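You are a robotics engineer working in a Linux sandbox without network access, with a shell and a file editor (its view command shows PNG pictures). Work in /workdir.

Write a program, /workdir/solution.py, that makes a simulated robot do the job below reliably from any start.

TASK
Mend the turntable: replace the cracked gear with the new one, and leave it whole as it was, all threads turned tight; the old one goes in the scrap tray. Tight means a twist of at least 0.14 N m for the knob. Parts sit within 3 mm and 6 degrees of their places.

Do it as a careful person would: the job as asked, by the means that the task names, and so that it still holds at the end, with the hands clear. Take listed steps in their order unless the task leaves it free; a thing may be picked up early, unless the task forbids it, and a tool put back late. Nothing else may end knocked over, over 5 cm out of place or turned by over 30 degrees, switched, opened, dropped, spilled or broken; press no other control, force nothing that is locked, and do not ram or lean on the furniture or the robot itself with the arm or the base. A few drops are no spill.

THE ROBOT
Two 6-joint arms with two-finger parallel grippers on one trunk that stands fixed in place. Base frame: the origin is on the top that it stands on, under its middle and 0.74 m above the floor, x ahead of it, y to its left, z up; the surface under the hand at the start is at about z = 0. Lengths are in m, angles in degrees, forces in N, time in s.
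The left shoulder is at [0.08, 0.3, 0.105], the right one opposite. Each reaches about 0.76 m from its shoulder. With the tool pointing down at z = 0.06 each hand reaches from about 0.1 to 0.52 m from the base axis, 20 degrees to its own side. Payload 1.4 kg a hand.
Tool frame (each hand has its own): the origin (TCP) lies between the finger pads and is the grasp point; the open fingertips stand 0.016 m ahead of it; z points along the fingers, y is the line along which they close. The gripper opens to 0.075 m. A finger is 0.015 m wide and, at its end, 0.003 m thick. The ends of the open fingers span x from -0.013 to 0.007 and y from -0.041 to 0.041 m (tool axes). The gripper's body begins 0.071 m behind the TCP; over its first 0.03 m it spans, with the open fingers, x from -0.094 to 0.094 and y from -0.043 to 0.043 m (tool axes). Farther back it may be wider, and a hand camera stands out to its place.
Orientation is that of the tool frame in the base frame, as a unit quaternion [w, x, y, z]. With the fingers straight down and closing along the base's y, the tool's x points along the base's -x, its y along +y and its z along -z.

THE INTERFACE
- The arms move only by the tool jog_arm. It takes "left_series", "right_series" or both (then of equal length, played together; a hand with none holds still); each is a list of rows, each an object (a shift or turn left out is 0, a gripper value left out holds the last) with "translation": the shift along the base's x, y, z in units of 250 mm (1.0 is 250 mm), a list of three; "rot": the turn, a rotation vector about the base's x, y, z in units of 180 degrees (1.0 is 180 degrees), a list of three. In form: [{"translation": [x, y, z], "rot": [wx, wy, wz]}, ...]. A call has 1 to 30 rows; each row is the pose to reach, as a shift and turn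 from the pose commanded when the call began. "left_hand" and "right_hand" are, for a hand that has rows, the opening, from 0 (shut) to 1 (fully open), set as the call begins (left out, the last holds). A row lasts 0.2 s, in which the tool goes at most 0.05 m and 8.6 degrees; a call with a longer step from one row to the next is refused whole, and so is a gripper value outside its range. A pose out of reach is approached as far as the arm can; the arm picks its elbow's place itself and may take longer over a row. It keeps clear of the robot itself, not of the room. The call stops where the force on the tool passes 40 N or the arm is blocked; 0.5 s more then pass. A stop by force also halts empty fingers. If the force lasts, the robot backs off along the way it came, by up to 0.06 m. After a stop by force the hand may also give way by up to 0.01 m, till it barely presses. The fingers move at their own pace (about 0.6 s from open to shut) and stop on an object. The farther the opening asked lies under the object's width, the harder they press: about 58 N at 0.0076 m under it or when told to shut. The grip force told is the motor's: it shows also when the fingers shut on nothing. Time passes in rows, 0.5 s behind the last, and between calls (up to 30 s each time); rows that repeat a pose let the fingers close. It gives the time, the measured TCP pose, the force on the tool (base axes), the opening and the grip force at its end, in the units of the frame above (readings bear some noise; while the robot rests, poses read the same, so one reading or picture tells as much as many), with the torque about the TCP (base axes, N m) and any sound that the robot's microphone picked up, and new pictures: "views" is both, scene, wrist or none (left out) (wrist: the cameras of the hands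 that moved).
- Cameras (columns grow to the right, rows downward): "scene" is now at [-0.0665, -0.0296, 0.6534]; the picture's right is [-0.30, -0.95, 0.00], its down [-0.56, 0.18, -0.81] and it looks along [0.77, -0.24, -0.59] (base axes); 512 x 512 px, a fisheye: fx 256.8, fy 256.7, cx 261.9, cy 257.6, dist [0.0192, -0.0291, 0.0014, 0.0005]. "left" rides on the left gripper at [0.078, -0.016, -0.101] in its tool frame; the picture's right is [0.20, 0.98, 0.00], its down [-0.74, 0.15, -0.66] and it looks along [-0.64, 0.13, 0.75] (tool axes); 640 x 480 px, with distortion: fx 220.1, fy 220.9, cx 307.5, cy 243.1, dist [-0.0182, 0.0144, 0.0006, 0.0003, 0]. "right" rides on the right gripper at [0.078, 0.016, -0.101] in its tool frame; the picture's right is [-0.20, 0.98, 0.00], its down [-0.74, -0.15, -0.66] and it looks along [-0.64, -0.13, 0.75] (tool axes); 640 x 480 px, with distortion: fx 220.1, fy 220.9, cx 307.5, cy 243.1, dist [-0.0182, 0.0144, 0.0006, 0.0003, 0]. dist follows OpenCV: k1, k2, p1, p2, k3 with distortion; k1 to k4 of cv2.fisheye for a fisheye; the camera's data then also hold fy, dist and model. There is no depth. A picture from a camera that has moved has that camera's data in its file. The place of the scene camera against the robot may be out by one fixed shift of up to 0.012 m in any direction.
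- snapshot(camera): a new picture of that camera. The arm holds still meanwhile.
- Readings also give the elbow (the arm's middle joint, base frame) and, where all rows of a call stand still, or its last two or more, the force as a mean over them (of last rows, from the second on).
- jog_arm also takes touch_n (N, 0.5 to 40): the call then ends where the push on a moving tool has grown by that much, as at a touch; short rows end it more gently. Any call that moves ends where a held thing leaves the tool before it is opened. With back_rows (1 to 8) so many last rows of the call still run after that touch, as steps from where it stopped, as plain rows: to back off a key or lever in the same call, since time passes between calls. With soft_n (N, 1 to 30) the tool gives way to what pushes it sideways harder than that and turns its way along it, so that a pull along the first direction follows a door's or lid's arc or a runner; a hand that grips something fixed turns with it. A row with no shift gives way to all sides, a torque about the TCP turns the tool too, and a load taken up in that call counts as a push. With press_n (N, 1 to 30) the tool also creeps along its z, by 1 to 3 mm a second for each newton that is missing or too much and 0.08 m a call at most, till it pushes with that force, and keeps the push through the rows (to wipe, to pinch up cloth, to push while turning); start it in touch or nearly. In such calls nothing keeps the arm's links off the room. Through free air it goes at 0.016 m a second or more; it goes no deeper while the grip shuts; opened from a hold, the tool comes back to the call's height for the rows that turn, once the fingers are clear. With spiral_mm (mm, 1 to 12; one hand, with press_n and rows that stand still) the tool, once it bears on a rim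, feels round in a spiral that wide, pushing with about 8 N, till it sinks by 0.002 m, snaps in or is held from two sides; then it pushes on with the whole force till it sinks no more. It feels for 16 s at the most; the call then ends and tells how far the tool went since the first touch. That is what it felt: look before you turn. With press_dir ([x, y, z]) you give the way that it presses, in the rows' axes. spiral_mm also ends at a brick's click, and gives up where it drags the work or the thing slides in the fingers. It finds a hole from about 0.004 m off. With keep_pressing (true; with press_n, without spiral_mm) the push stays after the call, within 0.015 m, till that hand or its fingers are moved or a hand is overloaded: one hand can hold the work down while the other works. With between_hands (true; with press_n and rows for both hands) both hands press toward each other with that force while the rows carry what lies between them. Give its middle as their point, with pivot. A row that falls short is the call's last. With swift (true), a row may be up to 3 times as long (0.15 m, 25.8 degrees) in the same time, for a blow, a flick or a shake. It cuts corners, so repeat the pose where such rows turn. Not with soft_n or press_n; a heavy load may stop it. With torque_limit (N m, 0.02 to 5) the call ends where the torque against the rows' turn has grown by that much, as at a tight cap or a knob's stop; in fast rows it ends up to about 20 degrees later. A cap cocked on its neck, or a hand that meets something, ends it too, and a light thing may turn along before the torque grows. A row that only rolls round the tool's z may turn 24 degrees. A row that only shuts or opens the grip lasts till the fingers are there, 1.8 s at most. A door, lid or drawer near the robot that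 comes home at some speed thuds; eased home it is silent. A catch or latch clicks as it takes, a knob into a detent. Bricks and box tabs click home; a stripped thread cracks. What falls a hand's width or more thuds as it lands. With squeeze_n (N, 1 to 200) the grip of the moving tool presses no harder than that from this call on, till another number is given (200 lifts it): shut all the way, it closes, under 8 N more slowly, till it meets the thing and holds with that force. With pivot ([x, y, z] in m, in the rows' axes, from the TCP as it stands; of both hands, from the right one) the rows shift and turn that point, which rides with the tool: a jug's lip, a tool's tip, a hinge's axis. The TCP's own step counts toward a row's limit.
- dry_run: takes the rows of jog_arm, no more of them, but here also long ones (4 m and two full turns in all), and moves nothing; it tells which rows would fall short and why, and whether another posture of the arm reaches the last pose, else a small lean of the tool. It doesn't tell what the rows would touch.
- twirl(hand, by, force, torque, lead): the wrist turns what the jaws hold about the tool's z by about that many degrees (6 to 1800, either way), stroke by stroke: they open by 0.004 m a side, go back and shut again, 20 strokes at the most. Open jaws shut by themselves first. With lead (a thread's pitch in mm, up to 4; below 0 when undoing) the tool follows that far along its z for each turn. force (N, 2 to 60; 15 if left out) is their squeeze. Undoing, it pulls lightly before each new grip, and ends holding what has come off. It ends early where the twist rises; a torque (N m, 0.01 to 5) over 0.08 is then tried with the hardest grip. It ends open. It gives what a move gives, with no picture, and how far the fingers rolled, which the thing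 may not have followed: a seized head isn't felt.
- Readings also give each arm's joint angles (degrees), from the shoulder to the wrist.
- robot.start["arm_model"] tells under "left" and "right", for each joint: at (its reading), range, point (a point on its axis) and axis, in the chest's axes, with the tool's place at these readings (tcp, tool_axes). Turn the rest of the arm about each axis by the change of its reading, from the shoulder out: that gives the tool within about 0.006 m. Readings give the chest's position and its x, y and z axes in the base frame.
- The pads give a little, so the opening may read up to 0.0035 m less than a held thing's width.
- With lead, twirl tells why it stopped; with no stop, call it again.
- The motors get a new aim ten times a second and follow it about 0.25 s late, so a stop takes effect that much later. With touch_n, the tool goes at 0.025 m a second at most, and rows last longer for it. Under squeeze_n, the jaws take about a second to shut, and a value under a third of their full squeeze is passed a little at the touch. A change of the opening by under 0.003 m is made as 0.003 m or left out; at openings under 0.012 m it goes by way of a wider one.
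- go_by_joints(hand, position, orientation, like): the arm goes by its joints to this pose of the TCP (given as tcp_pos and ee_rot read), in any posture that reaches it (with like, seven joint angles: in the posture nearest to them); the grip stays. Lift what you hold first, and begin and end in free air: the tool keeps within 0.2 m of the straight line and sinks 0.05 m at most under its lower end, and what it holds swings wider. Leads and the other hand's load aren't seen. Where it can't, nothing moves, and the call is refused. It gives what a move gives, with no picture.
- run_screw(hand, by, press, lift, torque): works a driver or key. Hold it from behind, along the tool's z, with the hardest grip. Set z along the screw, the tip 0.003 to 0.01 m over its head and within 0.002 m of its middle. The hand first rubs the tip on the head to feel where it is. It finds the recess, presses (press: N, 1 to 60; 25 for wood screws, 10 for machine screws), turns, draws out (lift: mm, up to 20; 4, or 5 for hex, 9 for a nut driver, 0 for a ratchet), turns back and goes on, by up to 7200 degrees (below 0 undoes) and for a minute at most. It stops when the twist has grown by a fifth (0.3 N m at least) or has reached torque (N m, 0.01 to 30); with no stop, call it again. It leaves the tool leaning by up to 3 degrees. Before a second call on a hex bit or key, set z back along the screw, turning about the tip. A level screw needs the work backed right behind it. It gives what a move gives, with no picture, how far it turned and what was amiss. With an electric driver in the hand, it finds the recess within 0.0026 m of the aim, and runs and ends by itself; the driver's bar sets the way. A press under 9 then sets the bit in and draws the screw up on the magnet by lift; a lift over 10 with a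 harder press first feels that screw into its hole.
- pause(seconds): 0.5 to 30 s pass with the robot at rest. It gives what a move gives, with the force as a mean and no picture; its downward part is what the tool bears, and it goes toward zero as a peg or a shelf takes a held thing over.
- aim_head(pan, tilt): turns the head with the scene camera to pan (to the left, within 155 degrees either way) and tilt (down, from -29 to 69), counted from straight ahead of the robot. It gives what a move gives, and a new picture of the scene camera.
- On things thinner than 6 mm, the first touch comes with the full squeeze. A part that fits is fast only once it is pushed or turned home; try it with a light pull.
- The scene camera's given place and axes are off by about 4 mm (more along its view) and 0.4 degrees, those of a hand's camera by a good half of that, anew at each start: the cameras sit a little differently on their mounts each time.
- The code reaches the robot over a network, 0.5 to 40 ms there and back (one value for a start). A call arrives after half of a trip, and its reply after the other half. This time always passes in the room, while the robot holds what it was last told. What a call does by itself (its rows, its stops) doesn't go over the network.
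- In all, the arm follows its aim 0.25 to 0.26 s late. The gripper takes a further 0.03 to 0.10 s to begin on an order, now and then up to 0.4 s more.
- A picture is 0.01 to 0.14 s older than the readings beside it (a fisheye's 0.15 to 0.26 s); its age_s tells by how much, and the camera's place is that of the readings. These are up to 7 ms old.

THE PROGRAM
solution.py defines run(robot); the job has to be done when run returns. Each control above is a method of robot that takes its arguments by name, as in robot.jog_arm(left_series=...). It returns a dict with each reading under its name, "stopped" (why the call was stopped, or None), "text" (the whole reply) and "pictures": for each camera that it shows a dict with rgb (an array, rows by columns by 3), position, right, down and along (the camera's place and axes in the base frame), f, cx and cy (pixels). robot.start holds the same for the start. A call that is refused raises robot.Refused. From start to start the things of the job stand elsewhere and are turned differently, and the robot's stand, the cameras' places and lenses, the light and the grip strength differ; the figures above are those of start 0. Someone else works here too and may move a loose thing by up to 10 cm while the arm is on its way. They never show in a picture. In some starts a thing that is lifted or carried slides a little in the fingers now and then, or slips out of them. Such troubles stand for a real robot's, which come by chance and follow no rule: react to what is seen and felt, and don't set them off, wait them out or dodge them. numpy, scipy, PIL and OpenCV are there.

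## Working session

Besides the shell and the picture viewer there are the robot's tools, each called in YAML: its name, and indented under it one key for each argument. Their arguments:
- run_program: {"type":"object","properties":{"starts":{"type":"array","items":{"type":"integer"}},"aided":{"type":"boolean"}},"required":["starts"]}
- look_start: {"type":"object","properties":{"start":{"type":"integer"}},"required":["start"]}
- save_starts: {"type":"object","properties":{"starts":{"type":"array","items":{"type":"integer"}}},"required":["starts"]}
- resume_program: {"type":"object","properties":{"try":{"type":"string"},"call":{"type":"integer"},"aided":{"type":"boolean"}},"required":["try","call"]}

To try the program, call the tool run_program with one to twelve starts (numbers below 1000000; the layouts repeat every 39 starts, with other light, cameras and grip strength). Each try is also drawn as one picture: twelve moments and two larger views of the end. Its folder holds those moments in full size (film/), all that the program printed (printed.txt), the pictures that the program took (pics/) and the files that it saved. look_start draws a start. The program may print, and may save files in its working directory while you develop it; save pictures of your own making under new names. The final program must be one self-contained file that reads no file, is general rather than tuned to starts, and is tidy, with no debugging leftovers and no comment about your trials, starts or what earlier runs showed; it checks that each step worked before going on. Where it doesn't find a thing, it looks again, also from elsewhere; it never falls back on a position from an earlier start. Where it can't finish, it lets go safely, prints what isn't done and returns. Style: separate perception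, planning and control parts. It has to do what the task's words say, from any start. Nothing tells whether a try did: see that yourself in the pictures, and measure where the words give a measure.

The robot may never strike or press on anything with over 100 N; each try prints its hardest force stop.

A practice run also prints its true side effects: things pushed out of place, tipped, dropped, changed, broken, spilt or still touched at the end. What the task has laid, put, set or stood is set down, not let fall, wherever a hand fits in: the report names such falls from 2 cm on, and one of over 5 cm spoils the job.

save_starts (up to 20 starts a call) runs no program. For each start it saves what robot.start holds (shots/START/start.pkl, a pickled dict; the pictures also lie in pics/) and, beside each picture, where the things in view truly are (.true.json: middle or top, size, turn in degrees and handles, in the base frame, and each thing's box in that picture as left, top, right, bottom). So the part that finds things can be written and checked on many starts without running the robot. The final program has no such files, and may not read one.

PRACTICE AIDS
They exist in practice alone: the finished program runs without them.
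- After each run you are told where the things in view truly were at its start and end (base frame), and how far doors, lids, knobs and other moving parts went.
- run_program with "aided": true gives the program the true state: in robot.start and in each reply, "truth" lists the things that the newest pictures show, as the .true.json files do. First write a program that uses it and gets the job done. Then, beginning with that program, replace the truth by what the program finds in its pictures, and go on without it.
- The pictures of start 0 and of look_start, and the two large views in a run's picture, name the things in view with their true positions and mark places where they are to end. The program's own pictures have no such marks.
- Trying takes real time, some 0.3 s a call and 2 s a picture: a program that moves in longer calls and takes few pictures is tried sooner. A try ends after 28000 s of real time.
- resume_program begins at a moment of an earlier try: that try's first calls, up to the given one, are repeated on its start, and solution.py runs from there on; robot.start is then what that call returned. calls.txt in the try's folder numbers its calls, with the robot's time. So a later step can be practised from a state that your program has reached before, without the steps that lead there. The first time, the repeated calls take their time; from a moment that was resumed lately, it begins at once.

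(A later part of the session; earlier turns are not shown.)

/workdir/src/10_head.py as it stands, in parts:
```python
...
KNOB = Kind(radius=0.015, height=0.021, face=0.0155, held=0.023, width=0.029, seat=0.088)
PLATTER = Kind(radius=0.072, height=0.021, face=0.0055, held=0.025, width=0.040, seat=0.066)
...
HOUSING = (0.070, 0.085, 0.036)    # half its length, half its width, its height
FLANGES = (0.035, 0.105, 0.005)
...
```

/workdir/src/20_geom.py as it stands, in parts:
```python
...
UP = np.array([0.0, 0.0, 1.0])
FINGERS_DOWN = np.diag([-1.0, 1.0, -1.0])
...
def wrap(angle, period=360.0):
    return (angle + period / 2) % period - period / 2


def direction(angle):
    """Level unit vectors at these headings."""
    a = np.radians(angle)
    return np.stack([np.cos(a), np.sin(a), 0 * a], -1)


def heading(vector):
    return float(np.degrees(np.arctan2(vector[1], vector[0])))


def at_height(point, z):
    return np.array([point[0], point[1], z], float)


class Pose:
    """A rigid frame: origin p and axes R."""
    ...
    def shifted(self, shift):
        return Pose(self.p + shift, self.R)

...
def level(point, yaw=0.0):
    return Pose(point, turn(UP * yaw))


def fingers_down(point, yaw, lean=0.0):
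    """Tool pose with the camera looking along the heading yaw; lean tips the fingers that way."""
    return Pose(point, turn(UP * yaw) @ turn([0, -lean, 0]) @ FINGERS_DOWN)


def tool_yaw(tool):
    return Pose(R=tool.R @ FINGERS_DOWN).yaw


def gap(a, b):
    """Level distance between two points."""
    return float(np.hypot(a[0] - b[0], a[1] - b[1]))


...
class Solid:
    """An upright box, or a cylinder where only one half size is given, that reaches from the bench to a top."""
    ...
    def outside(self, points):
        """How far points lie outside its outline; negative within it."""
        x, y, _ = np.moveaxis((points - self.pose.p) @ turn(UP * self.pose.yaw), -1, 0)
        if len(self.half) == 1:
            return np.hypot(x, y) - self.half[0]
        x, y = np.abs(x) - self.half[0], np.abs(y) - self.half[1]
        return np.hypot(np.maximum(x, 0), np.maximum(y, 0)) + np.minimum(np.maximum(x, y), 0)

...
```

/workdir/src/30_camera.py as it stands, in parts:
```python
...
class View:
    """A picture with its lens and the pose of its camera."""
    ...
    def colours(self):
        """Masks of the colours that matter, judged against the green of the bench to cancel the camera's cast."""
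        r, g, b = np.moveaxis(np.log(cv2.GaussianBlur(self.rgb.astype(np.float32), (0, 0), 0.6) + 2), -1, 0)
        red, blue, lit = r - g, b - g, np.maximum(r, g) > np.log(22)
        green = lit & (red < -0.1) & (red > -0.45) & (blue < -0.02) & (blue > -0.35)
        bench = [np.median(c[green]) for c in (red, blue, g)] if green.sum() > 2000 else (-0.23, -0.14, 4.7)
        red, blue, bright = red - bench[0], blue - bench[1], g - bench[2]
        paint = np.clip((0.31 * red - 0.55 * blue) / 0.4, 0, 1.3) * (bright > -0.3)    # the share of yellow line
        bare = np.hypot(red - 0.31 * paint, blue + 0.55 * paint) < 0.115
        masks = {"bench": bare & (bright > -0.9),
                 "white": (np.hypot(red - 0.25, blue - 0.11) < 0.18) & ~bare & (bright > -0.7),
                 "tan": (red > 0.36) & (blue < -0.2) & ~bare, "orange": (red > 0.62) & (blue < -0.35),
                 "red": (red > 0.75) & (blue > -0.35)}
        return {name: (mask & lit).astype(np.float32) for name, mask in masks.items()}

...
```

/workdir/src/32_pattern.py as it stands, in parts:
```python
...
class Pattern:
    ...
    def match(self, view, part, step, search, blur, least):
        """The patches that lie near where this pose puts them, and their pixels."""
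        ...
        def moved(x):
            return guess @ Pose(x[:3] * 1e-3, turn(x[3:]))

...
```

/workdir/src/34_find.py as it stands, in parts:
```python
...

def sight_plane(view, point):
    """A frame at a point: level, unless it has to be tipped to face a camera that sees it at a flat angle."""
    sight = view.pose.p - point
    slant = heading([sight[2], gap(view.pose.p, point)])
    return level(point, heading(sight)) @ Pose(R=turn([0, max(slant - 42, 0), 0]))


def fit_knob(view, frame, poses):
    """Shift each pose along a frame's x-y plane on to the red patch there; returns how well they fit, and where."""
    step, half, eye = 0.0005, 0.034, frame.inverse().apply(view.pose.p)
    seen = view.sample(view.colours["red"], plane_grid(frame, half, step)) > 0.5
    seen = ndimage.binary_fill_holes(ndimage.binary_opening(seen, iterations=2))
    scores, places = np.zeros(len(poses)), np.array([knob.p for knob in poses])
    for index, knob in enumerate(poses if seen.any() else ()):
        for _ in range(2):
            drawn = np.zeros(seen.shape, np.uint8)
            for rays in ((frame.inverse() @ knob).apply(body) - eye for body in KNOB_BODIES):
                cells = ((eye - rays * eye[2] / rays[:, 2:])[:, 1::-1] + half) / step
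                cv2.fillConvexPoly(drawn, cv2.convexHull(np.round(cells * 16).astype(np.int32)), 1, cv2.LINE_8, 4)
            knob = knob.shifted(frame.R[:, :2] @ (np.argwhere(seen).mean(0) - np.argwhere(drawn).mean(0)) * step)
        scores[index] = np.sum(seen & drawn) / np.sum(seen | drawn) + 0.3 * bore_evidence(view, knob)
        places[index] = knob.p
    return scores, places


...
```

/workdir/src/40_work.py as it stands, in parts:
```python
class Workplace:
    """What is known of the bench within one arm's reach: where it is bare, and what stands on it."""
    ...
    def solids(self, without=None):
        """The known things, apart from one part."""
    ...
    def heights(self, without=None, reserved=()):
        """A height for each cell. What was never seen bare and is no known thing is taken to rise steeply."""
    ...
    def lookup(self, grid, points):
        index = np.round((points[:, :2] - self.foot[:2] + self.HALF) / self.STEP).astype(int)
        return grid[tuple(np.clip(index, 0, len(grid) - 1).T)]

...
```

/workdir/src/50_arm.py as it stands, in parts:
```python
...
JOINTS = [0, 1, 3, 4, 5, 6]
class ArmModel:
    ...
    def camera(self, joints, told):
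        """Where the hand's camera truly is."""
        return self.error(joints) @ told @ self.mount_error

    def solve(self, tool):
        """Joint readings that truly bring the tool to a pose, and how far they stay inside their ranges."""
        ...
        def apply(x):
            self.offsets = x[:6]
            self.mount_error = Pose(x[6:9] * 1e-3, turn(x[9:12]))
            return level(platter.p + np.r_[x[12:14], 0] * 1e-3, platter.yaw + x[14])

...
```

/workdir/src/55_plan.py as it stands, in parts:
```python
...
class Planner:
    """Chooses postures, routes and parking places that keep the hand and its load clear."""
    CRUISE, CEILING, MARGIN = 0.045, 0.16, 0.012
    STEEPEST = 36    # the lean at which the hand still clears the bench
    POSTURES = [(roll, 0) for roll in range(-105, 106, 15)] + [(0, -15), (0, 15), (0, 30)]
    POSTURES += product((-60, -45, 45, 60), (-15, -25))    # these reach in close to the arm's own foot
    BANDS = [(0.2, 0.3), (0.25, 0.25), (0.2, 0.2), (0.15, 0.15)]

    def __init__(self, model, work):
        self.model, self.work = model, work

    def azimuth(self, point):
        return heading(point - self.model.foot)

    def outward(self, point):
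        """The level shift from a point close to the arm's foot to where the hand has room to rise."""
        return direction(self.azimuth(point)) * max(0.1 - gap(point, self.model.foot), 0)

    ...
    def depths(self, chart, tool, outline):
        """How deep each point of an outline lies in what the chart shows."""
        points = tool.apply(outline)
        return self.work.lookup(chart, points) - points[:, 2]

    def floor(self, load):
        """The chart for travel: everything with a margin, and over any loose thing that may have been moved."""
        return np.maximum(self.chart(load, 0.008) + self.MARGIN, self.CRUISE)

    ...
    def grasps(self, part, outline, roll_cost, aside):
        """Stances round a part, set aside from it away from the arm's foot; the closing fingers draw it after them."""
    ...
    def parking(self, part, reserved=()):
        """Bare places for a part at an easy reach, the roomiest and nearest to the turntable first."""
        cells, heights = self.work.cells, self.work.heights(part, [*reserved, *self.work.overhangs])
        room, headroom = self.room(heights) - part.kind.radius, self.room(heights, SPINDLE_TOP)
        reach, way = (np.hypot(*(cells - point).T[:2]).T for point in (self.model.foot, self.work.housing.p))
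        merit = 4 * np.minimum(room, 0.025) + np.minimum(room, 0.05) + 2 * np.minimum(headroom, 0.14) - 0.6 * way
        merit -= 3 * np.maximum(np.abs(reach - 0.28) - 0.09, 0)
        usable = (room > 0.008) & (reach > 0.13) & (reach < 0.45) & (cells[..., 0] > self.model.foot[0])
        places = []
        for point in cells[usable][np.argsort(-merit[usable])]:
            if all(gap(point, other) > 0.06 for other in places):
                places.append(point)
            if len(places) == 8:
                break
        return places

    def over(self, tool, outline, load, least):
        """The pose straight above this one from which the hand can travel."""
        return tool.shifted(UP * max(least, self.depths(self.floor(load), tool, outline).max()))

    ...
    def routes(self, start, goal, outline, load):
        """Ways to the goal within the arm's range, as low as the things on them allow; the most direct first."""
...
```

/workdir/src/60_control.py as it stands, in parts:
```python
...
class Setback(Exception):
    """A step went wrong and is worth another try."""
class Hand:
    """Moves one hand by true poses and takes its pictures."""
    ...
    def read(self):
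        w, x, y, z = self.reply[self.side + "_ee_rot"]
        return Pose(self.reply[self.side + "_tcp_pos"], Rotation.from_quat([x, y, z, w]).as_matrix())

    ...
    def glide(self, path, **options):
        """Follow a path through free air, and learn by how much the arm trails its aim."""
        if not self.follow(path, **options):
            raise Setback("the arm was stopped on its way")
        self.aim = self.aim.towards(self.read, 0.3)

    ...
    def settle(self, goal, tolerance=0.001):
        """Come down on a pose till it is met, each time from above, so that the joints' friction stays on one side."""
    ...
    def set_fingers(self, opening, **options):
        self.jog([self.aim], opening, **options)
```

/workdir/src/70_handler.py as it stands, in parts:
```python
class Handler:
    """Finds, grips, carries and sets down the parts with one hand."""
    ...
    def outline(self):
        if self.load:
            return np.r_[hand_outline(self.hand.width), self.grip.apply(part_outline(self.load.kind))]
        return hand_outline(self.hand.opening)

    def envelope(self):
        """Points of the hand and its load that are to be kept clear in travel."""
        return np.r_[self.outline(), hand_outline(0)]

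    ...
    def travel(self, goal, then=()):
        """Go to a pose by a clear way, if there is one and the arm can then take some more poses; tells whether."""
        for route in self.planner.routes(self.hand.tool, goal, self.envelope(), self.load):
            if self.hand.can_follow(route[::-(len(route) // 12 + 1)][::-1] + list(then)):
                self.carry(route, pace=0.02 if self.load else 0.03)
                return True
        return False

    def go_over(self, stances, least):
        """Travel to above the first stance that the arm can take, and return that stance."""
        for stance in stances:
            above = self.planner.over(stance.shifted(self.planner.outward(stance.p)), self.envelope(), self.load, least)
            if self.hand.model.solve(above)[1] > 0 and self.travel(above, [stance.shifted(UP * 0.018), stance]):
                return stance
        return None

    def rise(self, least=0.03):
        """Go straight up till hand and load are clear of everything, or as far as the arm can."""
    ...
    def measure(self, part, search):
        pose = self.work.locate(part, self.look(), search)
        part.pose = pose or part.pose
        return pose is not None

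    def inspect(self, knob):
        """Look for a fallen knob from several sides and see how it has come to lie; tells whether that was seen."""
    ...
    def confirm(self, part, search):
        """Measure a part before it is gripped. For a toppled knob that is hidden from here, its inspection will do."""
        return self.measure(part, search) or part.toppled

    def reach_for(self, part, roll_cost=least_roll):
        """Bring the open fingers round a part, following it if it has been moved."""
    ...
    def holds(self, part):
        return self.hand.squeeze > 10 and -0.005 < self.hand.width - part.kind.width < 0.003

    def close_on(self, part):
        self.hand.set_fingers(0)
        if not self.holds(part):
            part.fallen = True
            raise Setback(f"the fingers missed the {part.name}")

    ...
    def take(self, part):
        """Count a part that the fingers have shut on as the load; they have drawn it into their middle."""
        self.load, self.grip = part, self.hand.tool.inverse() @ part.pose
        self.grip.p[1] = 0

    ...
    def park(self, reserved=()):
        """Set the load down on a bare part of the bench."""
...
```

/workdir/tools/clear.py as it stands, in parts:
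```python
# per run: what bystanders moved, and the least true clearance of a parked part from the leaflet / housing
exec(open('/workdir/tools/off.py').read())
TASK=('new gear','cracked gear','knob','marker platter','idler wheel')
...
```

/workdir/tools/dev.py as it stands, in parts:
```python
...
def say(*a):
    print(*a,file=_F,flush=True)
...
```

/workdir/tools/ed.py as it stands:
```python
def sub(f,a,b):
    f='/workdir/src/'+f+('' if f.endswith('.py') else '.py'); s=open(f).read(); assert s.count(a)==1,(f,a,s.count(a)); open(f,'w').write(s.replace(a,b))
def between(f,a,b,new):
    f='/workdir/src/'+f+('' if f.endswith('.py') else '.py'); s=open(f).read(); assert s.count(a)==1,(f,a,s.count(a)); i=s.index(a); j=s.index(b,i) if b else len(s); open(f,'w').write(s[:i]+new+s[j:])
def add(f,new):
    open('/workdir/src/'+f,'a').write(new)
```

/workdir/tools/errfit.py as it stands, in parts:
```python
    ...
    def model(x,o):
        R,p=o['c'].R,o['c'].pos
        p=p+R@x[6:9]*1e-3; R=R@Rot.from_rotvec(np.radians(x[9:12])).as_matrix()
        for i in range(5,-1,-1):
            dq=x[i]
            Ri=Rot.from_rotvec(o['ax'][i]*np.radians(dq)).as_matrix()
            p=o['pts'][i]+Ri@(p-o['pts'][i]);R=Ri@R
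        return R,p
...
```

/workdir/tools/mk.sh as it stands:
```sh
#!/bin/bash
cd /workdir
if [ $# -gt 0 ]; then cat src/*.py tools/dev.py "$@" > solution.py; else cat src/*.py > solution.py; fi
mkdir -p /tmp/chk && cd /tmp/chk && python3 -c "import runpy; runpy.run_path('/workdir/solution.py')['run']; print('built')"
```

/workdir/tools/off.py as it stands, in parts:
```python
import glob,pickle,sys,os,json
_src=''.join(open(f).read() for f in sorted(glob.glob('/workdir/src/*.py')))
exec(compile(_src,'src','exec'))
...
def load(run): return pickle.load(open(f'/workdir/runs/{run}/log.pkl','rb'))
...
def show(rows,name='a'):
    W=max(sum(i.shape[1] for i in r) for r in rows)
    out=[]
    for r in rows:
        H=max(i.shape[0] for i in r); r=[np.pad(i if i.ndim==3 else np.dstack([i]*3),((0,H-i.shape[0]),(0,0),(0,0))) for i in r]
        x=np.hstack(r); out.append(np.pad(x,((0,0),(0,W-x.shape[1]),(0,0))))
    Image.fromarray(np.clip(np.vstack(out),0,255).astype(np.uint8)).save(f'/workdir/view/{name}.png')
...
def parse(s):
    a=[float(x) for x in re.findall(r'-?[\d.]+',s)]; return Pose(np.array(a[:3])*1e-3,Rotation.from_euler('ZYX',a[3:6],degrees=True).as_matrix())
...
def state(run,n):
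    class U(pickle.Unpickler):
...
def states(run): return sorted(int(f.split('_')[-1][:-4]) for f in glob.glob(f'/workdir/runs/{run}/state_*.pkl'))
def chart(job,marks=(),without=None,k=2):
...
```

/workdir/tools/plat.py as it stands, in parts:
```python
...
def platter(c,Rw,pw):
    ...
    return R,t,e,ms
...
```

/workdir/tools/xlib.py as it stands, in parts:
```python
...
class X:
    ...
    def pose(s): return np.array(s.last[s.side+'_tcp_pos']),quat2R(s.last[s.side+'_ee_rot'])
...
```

View /workdir/view/a.png

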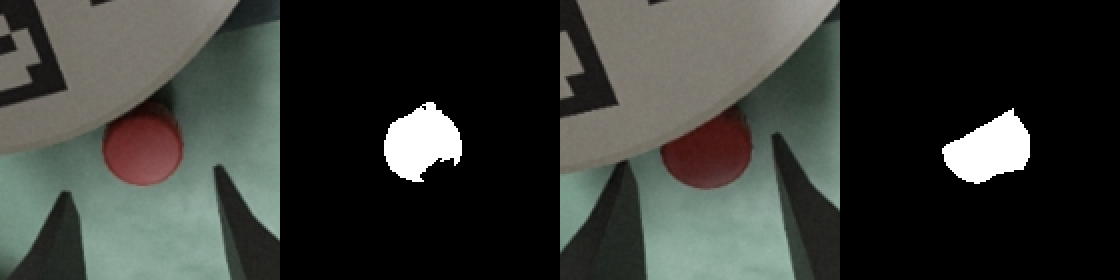

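```bash
cd /workdir && python3 - <<'EOF'
exec(open('tools/ed.py').read())
between('70_handler','    def confirm(self, part, search):','    def holds(','''    def reach_for(self, part, roll_cost=least_roll):
        """Bring the open fingers round a part, following it if it has been moved."""
        guesses, opening, inspected = self.guesses(part), part.kind.width + self.PLAY, False
        for _ in range(14):
            aside = min(np.linalg.norm(self.planner.outward(part.pose.p)), (Hand.FULL_OPENING - opening) / 2)
            self.hand.set_fingers(opening + 2 * aside)
            doubtful = part.kind is KNOB and part.fallen
            if doubtful:
                inspected = self.inspect(part)
            expected, stances = part.pose, self.planner.grasps(part, self.outline(), roll_cost, aside)
            stance = (inspected or not doubtful) and self.go_over(stances, 0.04)
            if not (stance and (self.measure(part, 0.12) or inspected)):
                part.pose, part.fallen = next(guesses, None) or expected, True
                if part.pose is expected:
                    break
                continue
            if np.linalg.norm(part.pose.p - expected.p) > 0.01 or abs(part.pose.tilt - expected.tilt) > 3:
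                continue
            stance, expected = stance.shifted(part.pose.p - expected.p), part.pose
            self.hand.glide([stance.shifted(UP * 0.015)], pace=0.015)
            if not self.measure(part, 0.015):
                self.measure(part, 0.12)    # it has been moved, or else it is hidden from so low down
            if np.linalg.norm(part.pose.p - expected.p) < 0.004:
                return self.hand.settle(stance.shifted(part.pose.p - expected.p), 0.0013)
            self.rise()
        raise Setback(f"the {part.name} was not found at rest within reach")

''')
EOF
cat > /tmp/k.py <<'EOF'
# collect crops of every knob measurement in the logs, with the pose that was found
exec(open('tools/off.py').read())
out=[]
for d in sorted(glob.glob('/workdir/runs/04[58]_*')+glob.glob('/workdir/runs/05[01]_*')):
    run=d.split('/')[-1]; L=load(run); job=state(run,states(run)[0]); m=job.hand.model; side=job.hand.side; n=0; k=0; step=''
    t0=np.array([t for t in L[0][2]['truth'] if t['name']=='marker platter' and 'centre' in t][0]['centre'])
    for l in open(d+'/dev.txt'):
        g=re.match(r'  #(\d+)',l)
        if g: n=int(g.group(1))
        if l.startswith('>> STEP'): step=l.split()[2]
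        g=re.match(r'> (measure|grip) knob (True|False) .*?(\[[^\[]*?\|[^\[]*?\]) (\(\[(.*?)\]|None)',l)
        if g and k<9:
            i=n+1
            if L[i][0]!='snapshot' or side not in L[i][2]['pictures'] or not g.group(5): continue
            j=i
            while side+'_joint angles' not in L[j][2]: j-=1
            P=L[i][2]['pictures'][side]; v=View(P); pose=m.camera(np.array(L[j][2][side+'_joint angles'])[JOINTS],v.told)
            true=np.array([float(x) for x in g.group(5).split(',')]); k+=1
            out.append((run,step,g.group(1),P,pose.p,pose.R,parse(g.group(3)).p,parse(g.group(3)).R,true-t0+at_height(job.work.housing.p,t0[2])))
pickle.dump(out,open('/tmp/knobs.pkl','wb')); print(len(out))
EOF
python3 /tmp/k.py; cat > /tmp/k2.py <<'EOF'
import glob
_s=''.join(open(f).read() for f in sorted(glob.glob('/workdir/src/*.py')))
exec(open('tools/off.py').read())
D=pickle.load(open('/tmp/knobs.pkl','rb'))
for rule in ['(red > 0.75) & (blue > -0.35)','(red > np.clip(0.65 - blue, 0.6, 0.75)) & (blue > -0.35)','(red > np.clip(0.6 - blue, 0.52, 0.75)) & (blue > -0.35)']:
    G={}; exec(compile(_s.replace('(red > 0.75) & (blue > -0.35)',rule),'s','exec'),G); R={}
    for run,step,what,P,cp,cR,p,Rk,true in D:
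        near=gap(true,p)<0.008
        v=G['View'](P); v.pose=G['Pose'](cp,cR); k=G['Pose'](p,Rk); fr=G['sight_plane'](v,k.apply(UP*KNOB.face))
        s,pl=G['fit_knob'](v,fr,[k]); h=direction(heading(p-cp))
        key=(step,what,'high' if p[2]>0.08 else 'low')
        R.setdefault(key,[]).append((s[0],(true-pl[0])@h*1e3 if near else np.nan))
    print(rule)
    for key,a in sorted(R.items()):
        a=np.array(a); print('  ',key,len(a),'IoU med %.2f min %.2f'%(np.median(a[:,0]),a[:,0].min()),'along %.1f+-%.1f'%(np.nanmedian(a[:,1]),np.nanstd(a[:,1])) if key[2]=='high' else '')
EOF
python3 /tmp/k2.py 2>&1 | grep -v Warn
```

```text
393
(red > 0.75) & (blue > -0.35)
   ('put', 'grip', 'high') 48 IoU med 0.93 min 0.89 along 2.0+-0.7
   ('put', 'grip', 'low') 48 IoU med 0.95 min 0.87 
   ('put', 'measure', 'low') 48 IoU med 0.96 min 0.76 
   ('screw', 'grip', 'high') 44 IoU med 0.93 min 0.88 along 1.9+-0.9
   ('screw', 'grip', 'low') 11 IoU med 0.95 min 0.89 
   ('screw', 'measure', 'low') 98 IoU med 0.96 min 0.64 
   ('unscrew', 'measure', 'high') 96 IoU med 0.95 min 0.92 along 0.3+-0.8
(red > np.clip(0.65 - blue, 0.6, 0.75)) & (blue > -0.35)
   ('put', 'grip', 'high') 48 IoU med 0.94 min 0.90 along 2.2+-0.7
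   ('put', 'grip', 'low') 48 IoU med 0.94 min 0.90 
   ('put', 'measure', 'low') 48 IoU med 0.96 min 0.90 
   ('screw', 'grip', 'high') 44 IoU med 0.95 min 0.89 along 2.1+-0.9
   ('screw', 'grip', 'low') 11 IoU med 0.95 min 0.91 
   ('screw', 'measure', 'low') 98 IoU med 0.96 min 0.70 
   ('unscrew', 'measure', 'high') 96 IoU med 0.96 min 0.94 along 0.4+-0.8
(red > np.clip(0.6 - blue, 0.52, 0.75)) & (blue > -0.35)
   ('put', 'grip', 'high') 48 IoU med 0.95 min 0.91 along 2.3+-0.7
   ('put', 'grip', 'low') 48 IoU med 0.94 min 0.91 
   ('put', 'measure', 'low') 48 IoU med 0.96 min 0.89 
   ('screw', 'grip', 'high') 44 IoU med 0.95 min 0.90 along 2.1+-0.9
   ('screw', 'grip', 'low') 11 IoU med 0.95 min 0.91 
   ('screw', 'measure', 'low') 98 IoU med 0.96 min 0.72 
   ('unscrew', 'measure', 'high') 96 IoU med 0.94 min 0.93 along 0.4+-0.8
```

```bash
cd /workdir && python3 - <<'EOF'
exec(open('tools/ed.py').read())
sub('30_camera','''                 "red": (red > 0.75) & (blue > -0.35)}''','''                 "red": (red > np.clip(0.65 - blue, 0.6, 0.75)) & (blue > -0.35)}''')
EOF
cat > /tmp/a.py <<'EOF'
exec(open('tools/off.py').read())
run='051_start198'; job=state(run,196); w=job.work; P=job.planner
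w.platter.pose=level([0.0914,-0.0373,0.001],8.5); job.hand.opening=0.056
S=P.grasps(w.platter,job.outline(),least_roll,0); print(len(S))
fl=P.floor(None); env=job.envelope()
for s in S[:26]:
    d=P.depths(fl,s,env); i=np.argmax(d)
    print('(%d,%d: %.2f %s)'%(round(wrap(tool_yaw(s)-P.azimuth(s.p))),round(Pose(R=s.R@FINGERS_DOWN).tilt),d[i],np.round(env[i],2)),end=' ')
L=load(run); im=L[200][2]['pictures']['right']['rgb']; sc=[l[2]['pictures']['scene']['rgb'] for l in L[200:208] if 'scene' in (l[2].get('pictures') or {})][-1]
show([[im,cv2.resize(sc[170:410,130:370],None,fx=2,fy=2)]])
EOF
python3 /tmp/a.py; grep "fall short" runs/05*/dev.txt | sed 's/.*dry_run//' | grep -oE "\(row [0-9]+: [^;)]*" | sed 's/(row [0-9]*: //' | sort | uniq -c | sort -rn | head
```

```text
26
(-44,25: 0.47 [ 0.09  0.05 -0.08]) (-44,15: 0.49 [ 0.07  0.05 -0.08]) (-59,25: 0.47 [ 0.09  0.05 -0.08]) (0,30: 0.50 [-0.05  0.06 -0.06]) (0,15: 0.51 [-0.03  0.06 -0.06]) (-15,0: 0.52 [ 0.01  0.06 -0.06]) (0,0: 0.52 [-0.03  0.06 -0.06]) (0,15: 0.52 [-0.01  0.06 -0.06]) (-59,15: 0.49 [ 0.07  0.05 -0.08]) (-30,0: 0.52 [ 0.01  0.06 -0.06]) (-45,0: 0.52 [ 0.03  0.06 -0.06]) (-60,0: 0.51 [ 0.05  0.05 -0.08]) (15,0: 0.52 [-0.07  0.06 -0.06]) (-75,0: 0.51 [ 0.05  0.05 -0.08]) (-105,0: 0.51 [ 0.07 -0.02 -0.08]) (-90,0: 0.51 [ 0.07  0.   -0.08]) (30,0: 0.57 [-0.06  0.04 -0.02]) (75,0: 0.56 [-0.06 -0.   -0.03]) (60,0: 0.57 [-0.06  0.03 -0.02]) (90,0: 0.56 [-0.06 -0.03 -0.03]) (105,0: 0.57 [-0.05 -0.04 -0.01]) (45,0: 0.57 [-0.05  0.04 -0.01]) (59,15: 0.58 [-0.05  0.04 -0.01]) (44,25: 0.59 [-0.04  0.04 -0.01]) (44,15: 0.58 [-0.05  0.03 -0.01]) (59,25: 0.59 [-0.05  0.03 -0.01])     145 the arm would meet the robot's body
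      4 joint 6 at its end (1 is at the shoulder
```

View /workdir/view/a.png

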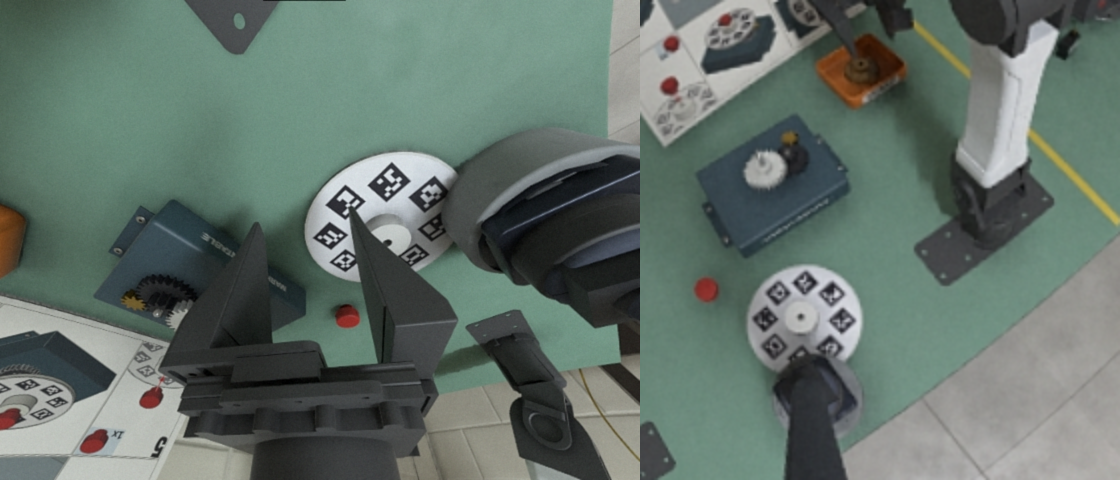

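```bash
cd /workdir && cat > /tmp/p.py <<'EOF'
exec(open('tools/off.py').read())
seen=set(); out=[]
for d in sorted(glob.glob('/workdir/runs/048_*')+glob.glob('/workdir/runs/05[01]_*')):
    run=d.split('/')[-1]; lay=int(run.split('start')[1])%39
    if lay in seen: continue
    seen.add(lay); job=state(run,states(run)[1]); w=job.work; w.overhangs=Workplace(w.foot).overhangs; P=job.planner
    w.knob.pose=None
    pl=P.parking(w.platter)[:1]; kn=P.parking(w.knob,[Solid(Pose(p),(PLATTER.radius,),PLATTER.height) for p in pl])[0]
    w.knob.pose=level(kn); pl=P.parking(w.platter)[0]
    room=P.room(w.heights(w.platter)); r=w.lookup(room,pl[None])[0]-0.072
    w.knob.pose=None; rk=w.lookup(P.room(w.heights(w.platter)),kn[None])[0]-0.015
    out.append((lay,gap(pl,[0,0]),gap(pl,w.foot),r,gap(kn,[0,0]),gap(kn,w.foot),rk))
a=np.array(out); np.set_printoptions(precision=0)
for i,n in enumerate(['platter-mast','platter-reach','platter-room','knob-mast','knob-reach','knob-room']): print(n,' '.join('%d'%x for x in np.sort(a[:,i+1])*100))
EOF
python3 /tmp/p.py; python3 - <<'EOF'
exec(open('tools/ed.py').read())
sub('55_plan','''        reach, way = (np.hypot(*(cells - point).T[:2]).T for point in (self.model.foot, self.work.housing.p))
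''','''        reach, way, mast = (np.hypot(*(cells - point).T[:2]).T for point in (self.model.foot, self.work.housing.p, 0))
''')
sub('55_plan','''        merit -= 3 * np.maximum(np.abs(reach - 0.28) - 0.09, 0)
''','''        merit -= 3 * np.maximum(np.abs(reach - 0.28) - 0.09, 0) + 3 * np.maximum(0.23 - mast, 0)
''')
sub('55_plan','''    POSTURES = [(roll, 0) for roll in range(-105, 106, 15)] + [(0, -15), (0, 15), (0, 30)]
    POSTURES += product((-60, -45, 45, 60), (-15, -25))    # these reach in close to the arm's own foot
''','''    POSTURES = [(roll, 0) for roll in range(-105, 106, 15)] + [(0, -15)]    # the hand's roll and lean
    POSTURES += product(range(-90, 91, 30), (15, 30))      # these reach far out, or close up to something tall
    POSTURES += product((-60, -45, 45, 60), (-15, -25))    # these reach in close to the arm's own foot
''')
EOF
echo; python3 /tmp/p.py; python3 - <<'EOF'
exec(open('/workdir/tools/off.py').read())
job=state('051_start198',196); w=job.work; P=job.planner; w.overhangs=Workplace(w.foot).overhangs
w.platter.pose=level([0.0914,-0.0373,0.001],8.5); job.hand.opening=0.056; env=job.envelope()
for s in P.grasps(w.platter,job.outline(),least_roll,0)[:5]:
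    ab=P.over(s,env,None,0.04)
    print(round(wrap(tool_yaw(s)-P.azimuth(s.p))),round(Pose(R=s.R@FINGERS_DOWN).tilt),'%.3f'%ab.p[2],len(list(P.routes(job.hand.tool,ab,env,None))) if ab.p[2]<0.3 else None)
EOF
```

```text
platter-mast 15 16 16 16 16 16 16 16 16 16 16 16 17 17 17 17 17 18 18 18 18 18 18 43 47 47 47 51 52 52 53 54
platter-reach 18 18 18 19 19 19 19 19 19 22 22 22 34 34 34 35 36 36 36 36 36 36 36 36 36 36 36 37 37 37 37 38
platter-room 2 2 2 2 2 2 2 2 2 2 2 2 2 2 2 2 3 3 3 3 3 3 4 4 4 4 4 4 4 4 4 5
knob-mast 16 16 16 16 16 17 17 17 17 17 19 19 19 20 21 30 30 31 35 35 39 39 40 41 41 43 43 44 44 62 63 64
knob-reach 18 19 19 19 19 21 21 22 22 23 23 24 24 25 26 28 30 31 31 33 34 35 35 36 36 36 36 36 36 36 36 36
knob-room 2 2 2 3 3 3 3 3 3 3 3 4 4 4 4 4 4 4 4 4 4 4 4 4 4 4 5 5 5 5 5 5

platter-mast 22 22 22 22 23 42 44 44 44 46 46 47 47 47 47 47 47 47 47 48 48 49 51 52 52 52 53 53 53 54 56 56
platter-reach 18 18 18 18 18 19 19 19 19 19 19 20 20 22 22 22 28 28 30 32 34 35 35 36 36 36 36 37 37 37 37 38
platter-room 1 2 2 2 2 2 2 2 2 2 2 2 2 2 2 2 2 2 2 3 3 3 3 3 3 4 4 4 4 4 5 5
knob-mast 22 22 22 22 23 23 24 30 31 34 35 35 36 37 39 39 39 39 39 40 40 41 41 41 43 43 44 47 47 62 63 64
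knob-reach 18 18 19 19 19 19 19 19 22 23 24 24 26 26 28 30 31 32 33 34 34 35 35 35 35 36 36 36 36 36 36 37
knob-room 1 2 2 2 2 2 2 2 2 2 2 2 2 2 2 3 3 3 3 3 3 3 3 4 4 4 4 4 5 5 5 5
92 30 0.069 4
62 30 0.073 4
-44 25 0.501 None
-44 15 0.517 None
-59 25 0.501 None
```

```bash
cd /workdir && python3 - <<'EOF'
exec(open('tools/ed.py').read())
sub('55_plan','''        reach, way, mast = (np.hypot(*(cells - point).T[:2]).T for point in (self.model.foot, self.work.housing.p, 0))
''','''        reach, way, mast = (np.linalg.norm(cells - point, axis=2)
                            for point in (self.model.foot, self.work.housing.p, np.zeros(3)))
''')
EOF
python3 tools/lint.py; tools/mk.sh tools/x6.py; echo "051_start198 196" > resume.txt
```

```text
undefined set() set()
unused [] []
long [] lines 1612
built
```

resume_program:
  try: "051_start198"
  call: 196
  aided: true

```text
start 198: the program ran to its end; ended at 438 s after 123 calls; force stops 0; side effects: none; picture: runs/052_start198/film.png
truly, at the start (base frame, m): new gear middle [0.258, -0.307, 0.01], turned -74.0 degrees; marker platter middle [0.277, -0.1, 0.077], turned -90.0 degrees; knob middle [0.277, -0.1, 0.098], turned -90.0 degrees; scrap tray top [0.371, -0.312, 0.004], turned -87.0 degrees; scrap tray middle [0.371, -0.312, 0.014], turned -87.0 degrees; leaflet middle [0.567, -0.188, 0.133], turned -83.0 degrees; rubber pad middle [0.367, -0.535, 0.012], turned -75.0 degrees; toothed rack middle [0.282, -0.576, 0.017], turned -85.0 degrees; pinion middle [0.217, -0.54, 0.009], turned 0.0 degrees; gripper finger middle [0.377, -0.615, 0.043], turned -100.0 degrees; servo middle [0.215, -0.62, 0.025], turned -78.0 degrees
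truly, at the end (base frame, m): idler wheel middle [0.277, -0.136, 0.047], turned -91.0 degrees; marker platter middle [0.277, -0.1, 0.077], turned -90.0 degrees; knob middle [0.277, -0.1, 0.098], turned 55.0 degrees; cracked gear middle [0.374, -0.315, 0.014], turned -117.0 degrees; scrap tray top [0.371, -0.312, 0.004], turned -87.0 degrees; scrap tray middle [0.371, -0.312, 0.014], turned -87.0 degrees; rubber pad middle [0.367, -0.535, 0.012], turned -75.0 degrees; leaflet middle [0.567, -0.188, 0.133], turned -83.0 degrees; pinion middle [0.217, -0.54, 0.009], turned 0.0 degrees; toothed rack middle [0.282, -0.576, 0.017], turned -85.0 degrees; gripper finger middle [0.377, -0.615, 0.043], turned -100.0 degrees; servo middle [0.215, -0.62, 0.025], turned -78.0 degrees
Trouble at 'fit the platter': the platter slipped out of the fingers.
left []
```

```bash
cd /workdir && awk '/STEP screw/{exit} 1' runs/052_start198/dev.txt | grep -v "CHECKPOINT\|every row is in" | cut -c1-175 | sed -n '2,42p'; echo "051_start199 203" > resume.txt
```

```text
  #197 244.2s series=1 hand=0.747 [275.6 -95.9 123.6 | 52.1 -2.8 1.7] F [-2.5, -1.7, -1.9] Mz 0.0 w 56.6 0.1
  #199 246.9s series=8 [112.7 -110.7 68.0 | 61.6 -0.2 2.3] F [2.0, 4.2, 1.3] Mz 0.06 w 56.6 0.1
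> measure platter True [91.2 -37.0 1.1 | 8.6 0.2 0.3] ([0.094, -0.036, 0.011], -81.0, 0)
  #201 247.9s series=1 hand=0.747 [112.7 -110.4 67.9 | 61.5 -0.2 2.3] F [1.6, 3.8, 1.1] Mz 0.09 w 56.6 0.2
  #203 252.8s series=20 [97.8 -28.4 75.8 | 176.3 -30.8 -3.3] F [-3.1, -2.8, -1.4] Mz -0.03 w 56.6 0.2
> measure platter True [92.3 -39.0 0.5 | 8.6 0.6 -0.2] ([0.094, -0.036, 0.011], -81.0, 0)
  #205 254.0s series=3 [97.3 -33.1 47.2 | 176.0 -31.3 -2.3] F [-1.9, -0.3, 1.0] Mz -0.06 w 56.6 0.1
> measure platter True [92.9 -38.2 0.4 | 8.6 0.4 -0.0] ([0.094, -0.036, 0.011], -81.0, 0)
  #207 255.8s series=6 [97.9 -29.4 30.8 | 176.7 -31.6 -3.0] F [-1.4, 0.2, 3.5] Mz -0.02 w 56.6 0.1
  #208 257.3s series=1 hand=0.0 [97.7 -29.4 30.7 | 176.7 -31.6 -3.1] F [-2.0, -2.8, 2.5] Mz 0.05 w 37.5 51.2
  #209 259.8s series=7 touch_n=25 [132.8 -35.1 35.1 | 177.2 -31.7 -4.5] F [-5.0, -3.4, -2.2] Mz -0.04 w 37.5 51.1
  #210 262.5s series=12 touch_n=25 [134.0 -34.0 84.4 | 177.5 -31.6 -4.8] F [-0.2, 0.4, -2.7] Mz -0.03 w 0.0 37.7 stopped in row 7: the held thing left the tool; the commanded 
>> SETBACK 210 the platter slipped out of the fingers
  #211 263.6s series=1 hand=0.6 [133.9 -34.3 84.6 | 177.5 -31.7 -4.5] F [-0.2, 0.9, -0.2] Mz 0.01 w 45.3 0.0
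  #212 264.6s series=2 [134.4 -33.3 95.9 | 177.7 -31.6 -4.8] F [0.1, 0.9, -2.8] Mz 0.02 w 45.3 0.1
>> STEP fit the platter 212 265s
  #213 265.6s series=1 hand=0.747 [134.1 -33.5 96.3 | 177.7 -31.6 -4.8] F [0.7, 1.1, -2.5] Mz -0.02 w 56.4 0.1
  #215 269.9s series=17 [125.7 -34.6 66.9 | 63.5 -1.2 2.4] F [-2.0, -4.6, -1.5] Mz 0.03 w 56.4 0.1
> measure platter True [128.9 -42.7 0.8 | 12.7 0.2 -0.0] ([0.131, -0.04, 0.011], -76.0, 0)
  #217 271.1s series=3 [125.4 -38.9 43.9 | 62.7 -0.1 2.2] F [-1.5, -0.8, 1.7] Mz 0.06 w 56.4 0.1
> measure platter True [129.1 -41.8 0.7 | 12.8 0.1 0.2] ([0.131, -0.04, 0.011], -76.0, 0)
  #219 273.0s series=6 [128.0 -34.1 26.7 | 62.5 -1.0 2.3] F [-1.0, 0.4, 1.9] Mz 0.0 w 56.4 0.0
  #220 274.7s series=6 [127.0 -35.2 26.7 | 62.7 -0.7 2.1] F [-0.3, -0.2, 2.7] Mz 0.02 w 56.4 0.1
  #221 276.1s series=1 hand=0.0 [126.8 -34.8 25.9 | 62.7 -0.6 2.1] F [2.6, 4.6, 3.6] Mz 0.05 w 38.4 51.1
  #222 277.4s series=3 touch_n=25 [130.4 -30.8 29.8 | 62.5 -1.0 1.8] F [-1.1, -5.1, -2.0] Mz -0.03 w 38.4 51.0
  #223 281.7s series=12 touch_n=25 [131.1 -29.4 114.0 | 62.7 -1.0 1.7] F [0.5, 1.2, -4.4] Mz 0.01 w 38.4 50.8
> grip platter True [0.0 -0.2 24.0 | 47.2 0.0 -0.3] at [133.4 -35.4 89.0 | 13.0 -0.5 0.3] ([0.136, -0.033, 0.098], -77.0, 1)
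  #226 284.5s series=10 [277.1 -95.3 138.2 | 48.8 -1.5 1.1] F [-5.0, -4.9, -3.5] Mz -0.09 w 38.4 50.9
> grip platter True [0.4 -0.8 23.9 | 47.2 -0.0 -0.3] at [276.3 -102.5 113.7 | -0.9 -0.8 0.1] ([0.279, -0.098, 0.124], -90.0, 1)
  #228 286.3s series=6 [274.4 -97.7 124.9 | 48.9 -0.3 1.2] F [0.7, 0.5, 1.7] Mz -0.02 w 38.4 51.2
  #229 288.0s series=6 [275.7 -96.8 123.3 | 49.5 -0.7 1.5] F [0.4, 1.5, 0.8] Mz -0.06 w 38.4 51.3
  #230 289.8s series=6 [275.5 -96.0 122.4 | 49.4 -0.9 1.7] F [2.3, 4.0, -0.3] Mz -0.01 w 38.4 50.8
  #231 292.6s series=11 touch_n=12 [274.6 -96.7 90.8 | 49.4 -1.2 1.6] F [-5.0, -4.8, -1.8] Mz -0.04 w 38.4 50.7 stopped in row 11: TOUCH; aim on line
  #232 293.6s series=1 hand=0.747 [274.5 -96.6 90.9 | 49.4 -1.2 1.6] F [-1.4, 0.8, -0.1] Mz 0.0 w 56.4 0.0
  #233 295.0s series=4 [275.2 -95.8 128.5 | 49.5 -1.2 1.6] F [0.0, 0.1, -3.3] Mz -0.02 w 56.4 0.1
> measure platter True [272.9 -104.0 67.0 | -0.2 0.2 -0.1] ([0.277, -0.1, 0.077], -90.0, 0)
> knob [192.8 45.1 1.9 | 68.6 -0.0 0.3] platt [272.9 -104.0 67.0 | -0.2 0.2 -0.1] crack [369.7 -320.0 2.9 | -34.3 -0.1 1.5] new g [273.6 -103.6 49.7 | 48.1 -0.1 -0.8] tray [36
```

resume_program:
  try: "051_start199"
  call: 203
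  aided: true

```text
start 199: the program ran to its end; ended at 393 s after 79 calls; force stops 0; side effects: none; picture: runs/053_start199/film.png
truly, at the start (base frame, m): new gear middle [0.369, -0.099, 0.01], turned -174.0 degrees; marker platter middle [0.227, -0.1, 0.077], turned -90.0 degrees; knob middle [0.227, -0.1, 0.098], turned -90.0 degrees; scrap tray top [0.309, -0.319, 0.004], turned -71.0 degrees; scrap tray middle [0.309, -0.319, 0.014], turned -71.0 degrees; leaflet middle [0.537, -0.207, 0.133], turned -87.0 degrees; rubber pad middle [0.317, -0.535, 0.012], turned -75.0 degrees; gripper finger middle [0.327, -0.615, 0.043], turned -100.0 degrees; toothed rack middle [0.232, -0.576, 0.017], turned -85.0 degrees; pinion middle [0.167, -0.54, 0.009], turned 0.0 degrees; servo middle [0.165, -0.62, 0.025], turned -78.0 degrees
truly, at the end (base frame, m): idler wheel middle [0.227, -0.136, 0.047], turned -90.0 degrees; marker platter middle [0.227, -0.1, 0.077], turned -90.0 degrees; knob middle [0.227, -0.1, 0.098], turned 54.0 degrees; cracked gear middle [0.309, -0.321, 0.014], turned -147.0 degrees; scrap tray top [0.308, -0.319, 0.004], turned -71.0 degrees; scrap tray middle [0.308, -0.319, 0.014], turned -71.0 degrees; leaflet middle [0.537, -0.207, 0.133], turned -87.0 degrees; rubber pad middle [0.317, -0.535, 0.012], turned -75.0 degrees; toothed rack middle [0.232, -0.576, 0.017], turned -85.0 degrees; pinion middle [0.167, -0.54, 0.009], turned 0.0 degrees; gripper finger middle [0.327, -0.615, 0.043], turned -100.0 degrees; servo middle [0.165, -0.62, 0.025], turned -78.0 degrees
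left []
```

```bash
cd /workdir && rm -rf bak/src7; cp -r src bak/src7; cat > tools/mc.py <<'EOF'
# Monte Carlo of moved parts: is there a stance, a way to it, and how deep does the hand lie in the chart?
exec(open('/workdir/tools/off.py').read())
from multiprocessing import Pool
import copy
def one(run):
    rng=np.random.default_rng(int(run.split('start')[1])); out=[]
    job=state(run,states(run)[1]); w=job.work; w.overhangs=Workplace(w.foot).overhangs; P=job.planner
    t=[t for t in load(run)[0][2]['truth'] if 'centre' in t]; t0=[x for x in t if x['name']=='marker platter'][0]
    off=at_height(w.housing.p-t0['centre'],0)
    true=[Solid(level(np.array(x['centre'])+off,x['yaw']),tuple(np.array(x['size'][:2])/2),0) for x in t if x['name'] not in('marker platter','knob','new gear','idler wheel','cracked gear') and 'size' in x]
    true+=[Solid(w.housing,HOUSING[:2],0),Solid(w.housing,FLANGES[:2],0),Solid(Pose(w.foot),(0.036,0.1),0),Solid(Pose(),(0.025,),0)]
    seat=w.platter.pose; w.knob.pose=None
    pl=P.parking(w.platter)[:1]; kn=P.parking(w.knob,[Solid(Pose(p),(PLATTER.radius,),PLATTER.height) for p in pl])[0]
    w.knob.pose=level(kn); w.platter.pose=level(P.parking(w.platter)[0])
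    start=fingers_down(at_height(w.housing.p,0.13),job.facing)
    for part in (w.new_gear,w.platter,w.knob):
        home=part.pose
        for k in range(int(sys.argv[1])):
            for _ in range(100):
                p=at_height(home.p,0)+direction(rng.uniform(0,360))*rng.uniform(0.03,0.1)
                others=[s for o in (w.new_gear,w.platter,w.knob) if o is not part and o.pose and o.pose.p[2]<0.02 for s in o.solids()]
                if p[0]>0.03 and all(s.outside(p)>part.kind.radius+0.002 for s in true+others): break
            else: continue
            part.pose=level(p); opening=part.kind.width+0.016
            aside=min(np.linalg.norm(P.outward(p)),(0.075-opening)/2); job.hand.opening=opening+2*aside; job.load=None
            env=job.envelope(); res='none'
            for s in P.grasps(part,job.outline(),least_roll,aside):
                ab=P.over(s.shifted(P.outward(s.p)),env,None,0.04)
                if job.hand.model.solve(ab)[1]>0 and next(P.routes(start,ab,env,None),None):
                    res=P.depths(P.chart(part,0),s,job.outline()).max(); break
            out.append((run[9:],part.name,np.round(p[:2],3).tolist(),res,round(gap(p,w.foot),3),round(gap(p,w.housing.p),3)))
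        part.pose=home if part is not w.platter else seat
        if part is w.new_gear: part.pose=None
    return out
runs={}
for d in sorted(glob.glob('/workdir/runs/048_*')+glob.glob('/workdir/runs/05[01]_*')): runs.setdefault(int(d.split('start')[1])%39,d.split('/')[-1])
with Pool(2) as p: R=sum(p.map(one,list(runs.values())),[])
pickle.dump(R,open('/tmp/mc.pkl','wb'))
for n in ('new gear','platter','knob'):
    r=[x for x in R if x[1]==n]; bad=[x for x in r if x[3]=='none' or x[3]>0.004]
    print(n,len(r),'none',sum(x[3]=='none' for x in r),'deep',len(bad)-sum(x[3]=='none' for x in r))
    for x in bad[:10]: print('   ',x[0],x[2],x[3] if x[3]=='none' else round(x[3],3),'reach',x[4],'spindle',x[5])
EOF
export OMP_NUM_THREADS=1; time python3 tools/mc.py 6
```

```text
new gear 192 none 1 deep 0
    174 [0.033, -0.074] none reach 0.227 spindle 0.186
platter 192 none 0 deep 0
knob 192 none 0 deep 6
    178 [0.231, -0.242] 0.018 reach 0.181 spindle 0.096
    184 [0.465, -0.14] 0.005 reach 0.435 spindle 0.186
    184 [0.457, -0.073] 0.005 reach 0.458 spindle 0.179
    194 [0.365, -0.045] 0.023 reach 0.398 spindle 0.108
    194 [0.452, -0.091] 0.031 reach 0.444 spindle 0.179
    195 [0.19, -0.105] 0.018 reach 0.234 spindle 0.094
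real	1m45.129s
user	3m24.930s
sys	0m1.133s
```

```bash
cd /workdir && cat > tools/x9.py <<'EOF'
# stress: parts are parked in cramped places near the planned one, and later sought at the planned one
_rng=np.random.default_rng(); _fake={}; _done=set(); _parking=Planner.parking; _park=Handler.park; _reach=Handler.reach_for
def _park2(self,reserved=()):
    part=self.load; w=self.work
    if part.name in _done: return _park(self,reserved)
    _done.add(part.name)
    def parking(P,pt,res=()):
        places=_parking(P,pt,res); home=_fake.setdefault(part.name,places[0])
        room=P.room(w.heights(pt,[*res,*w.overhangs[:0]]))-pt.kind.radius
        c=np.array([at_height(home,0)+direction(_rng.uniform(0,360))*_rng.uniform(0.03,0.1) for _ in range(14)])
        r=w.lookup(room,c); ok=[i for i in np.argsort(r) if r[i]>0.006 and c[i,0]>0.05 and gap(c[i],w.foot)>0.07+pt.kind.radius]
        return [c[i] for i in ok[:4]]+places
    Planner.parking=parking
    try: _park(self,reserved)
    finally: Planner.parking=_parking
    say('> STRESS',part.name,'planned',_fake[part.name],'is',part.pose.p)
Handler.park=_park2
def _reach2(self,part,roll_cost=least_roll):
    if part is self.work.new_gear and part.name not in _done:
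        _reach(self,part,roll_cost); self.close_on(part); self.take(part); _fake[part.name]=at_height(part.pose.p,0); self.rise(); self.park()
        self.travel(fingers_down(at_height(self.work.tray.p,0.08),self.planner.azimuth(self.work.tray.p)))
    if part.name in _fake and not self.load: part.pose=level(_fake.pop(part.name),part.pose.yaw)
    return _reach(self,part,roll_cost)
Handler.reach_for=_reach2
EOF
tools/mk.sh tools/x6.py tools/x9.py
```

```text
built
```

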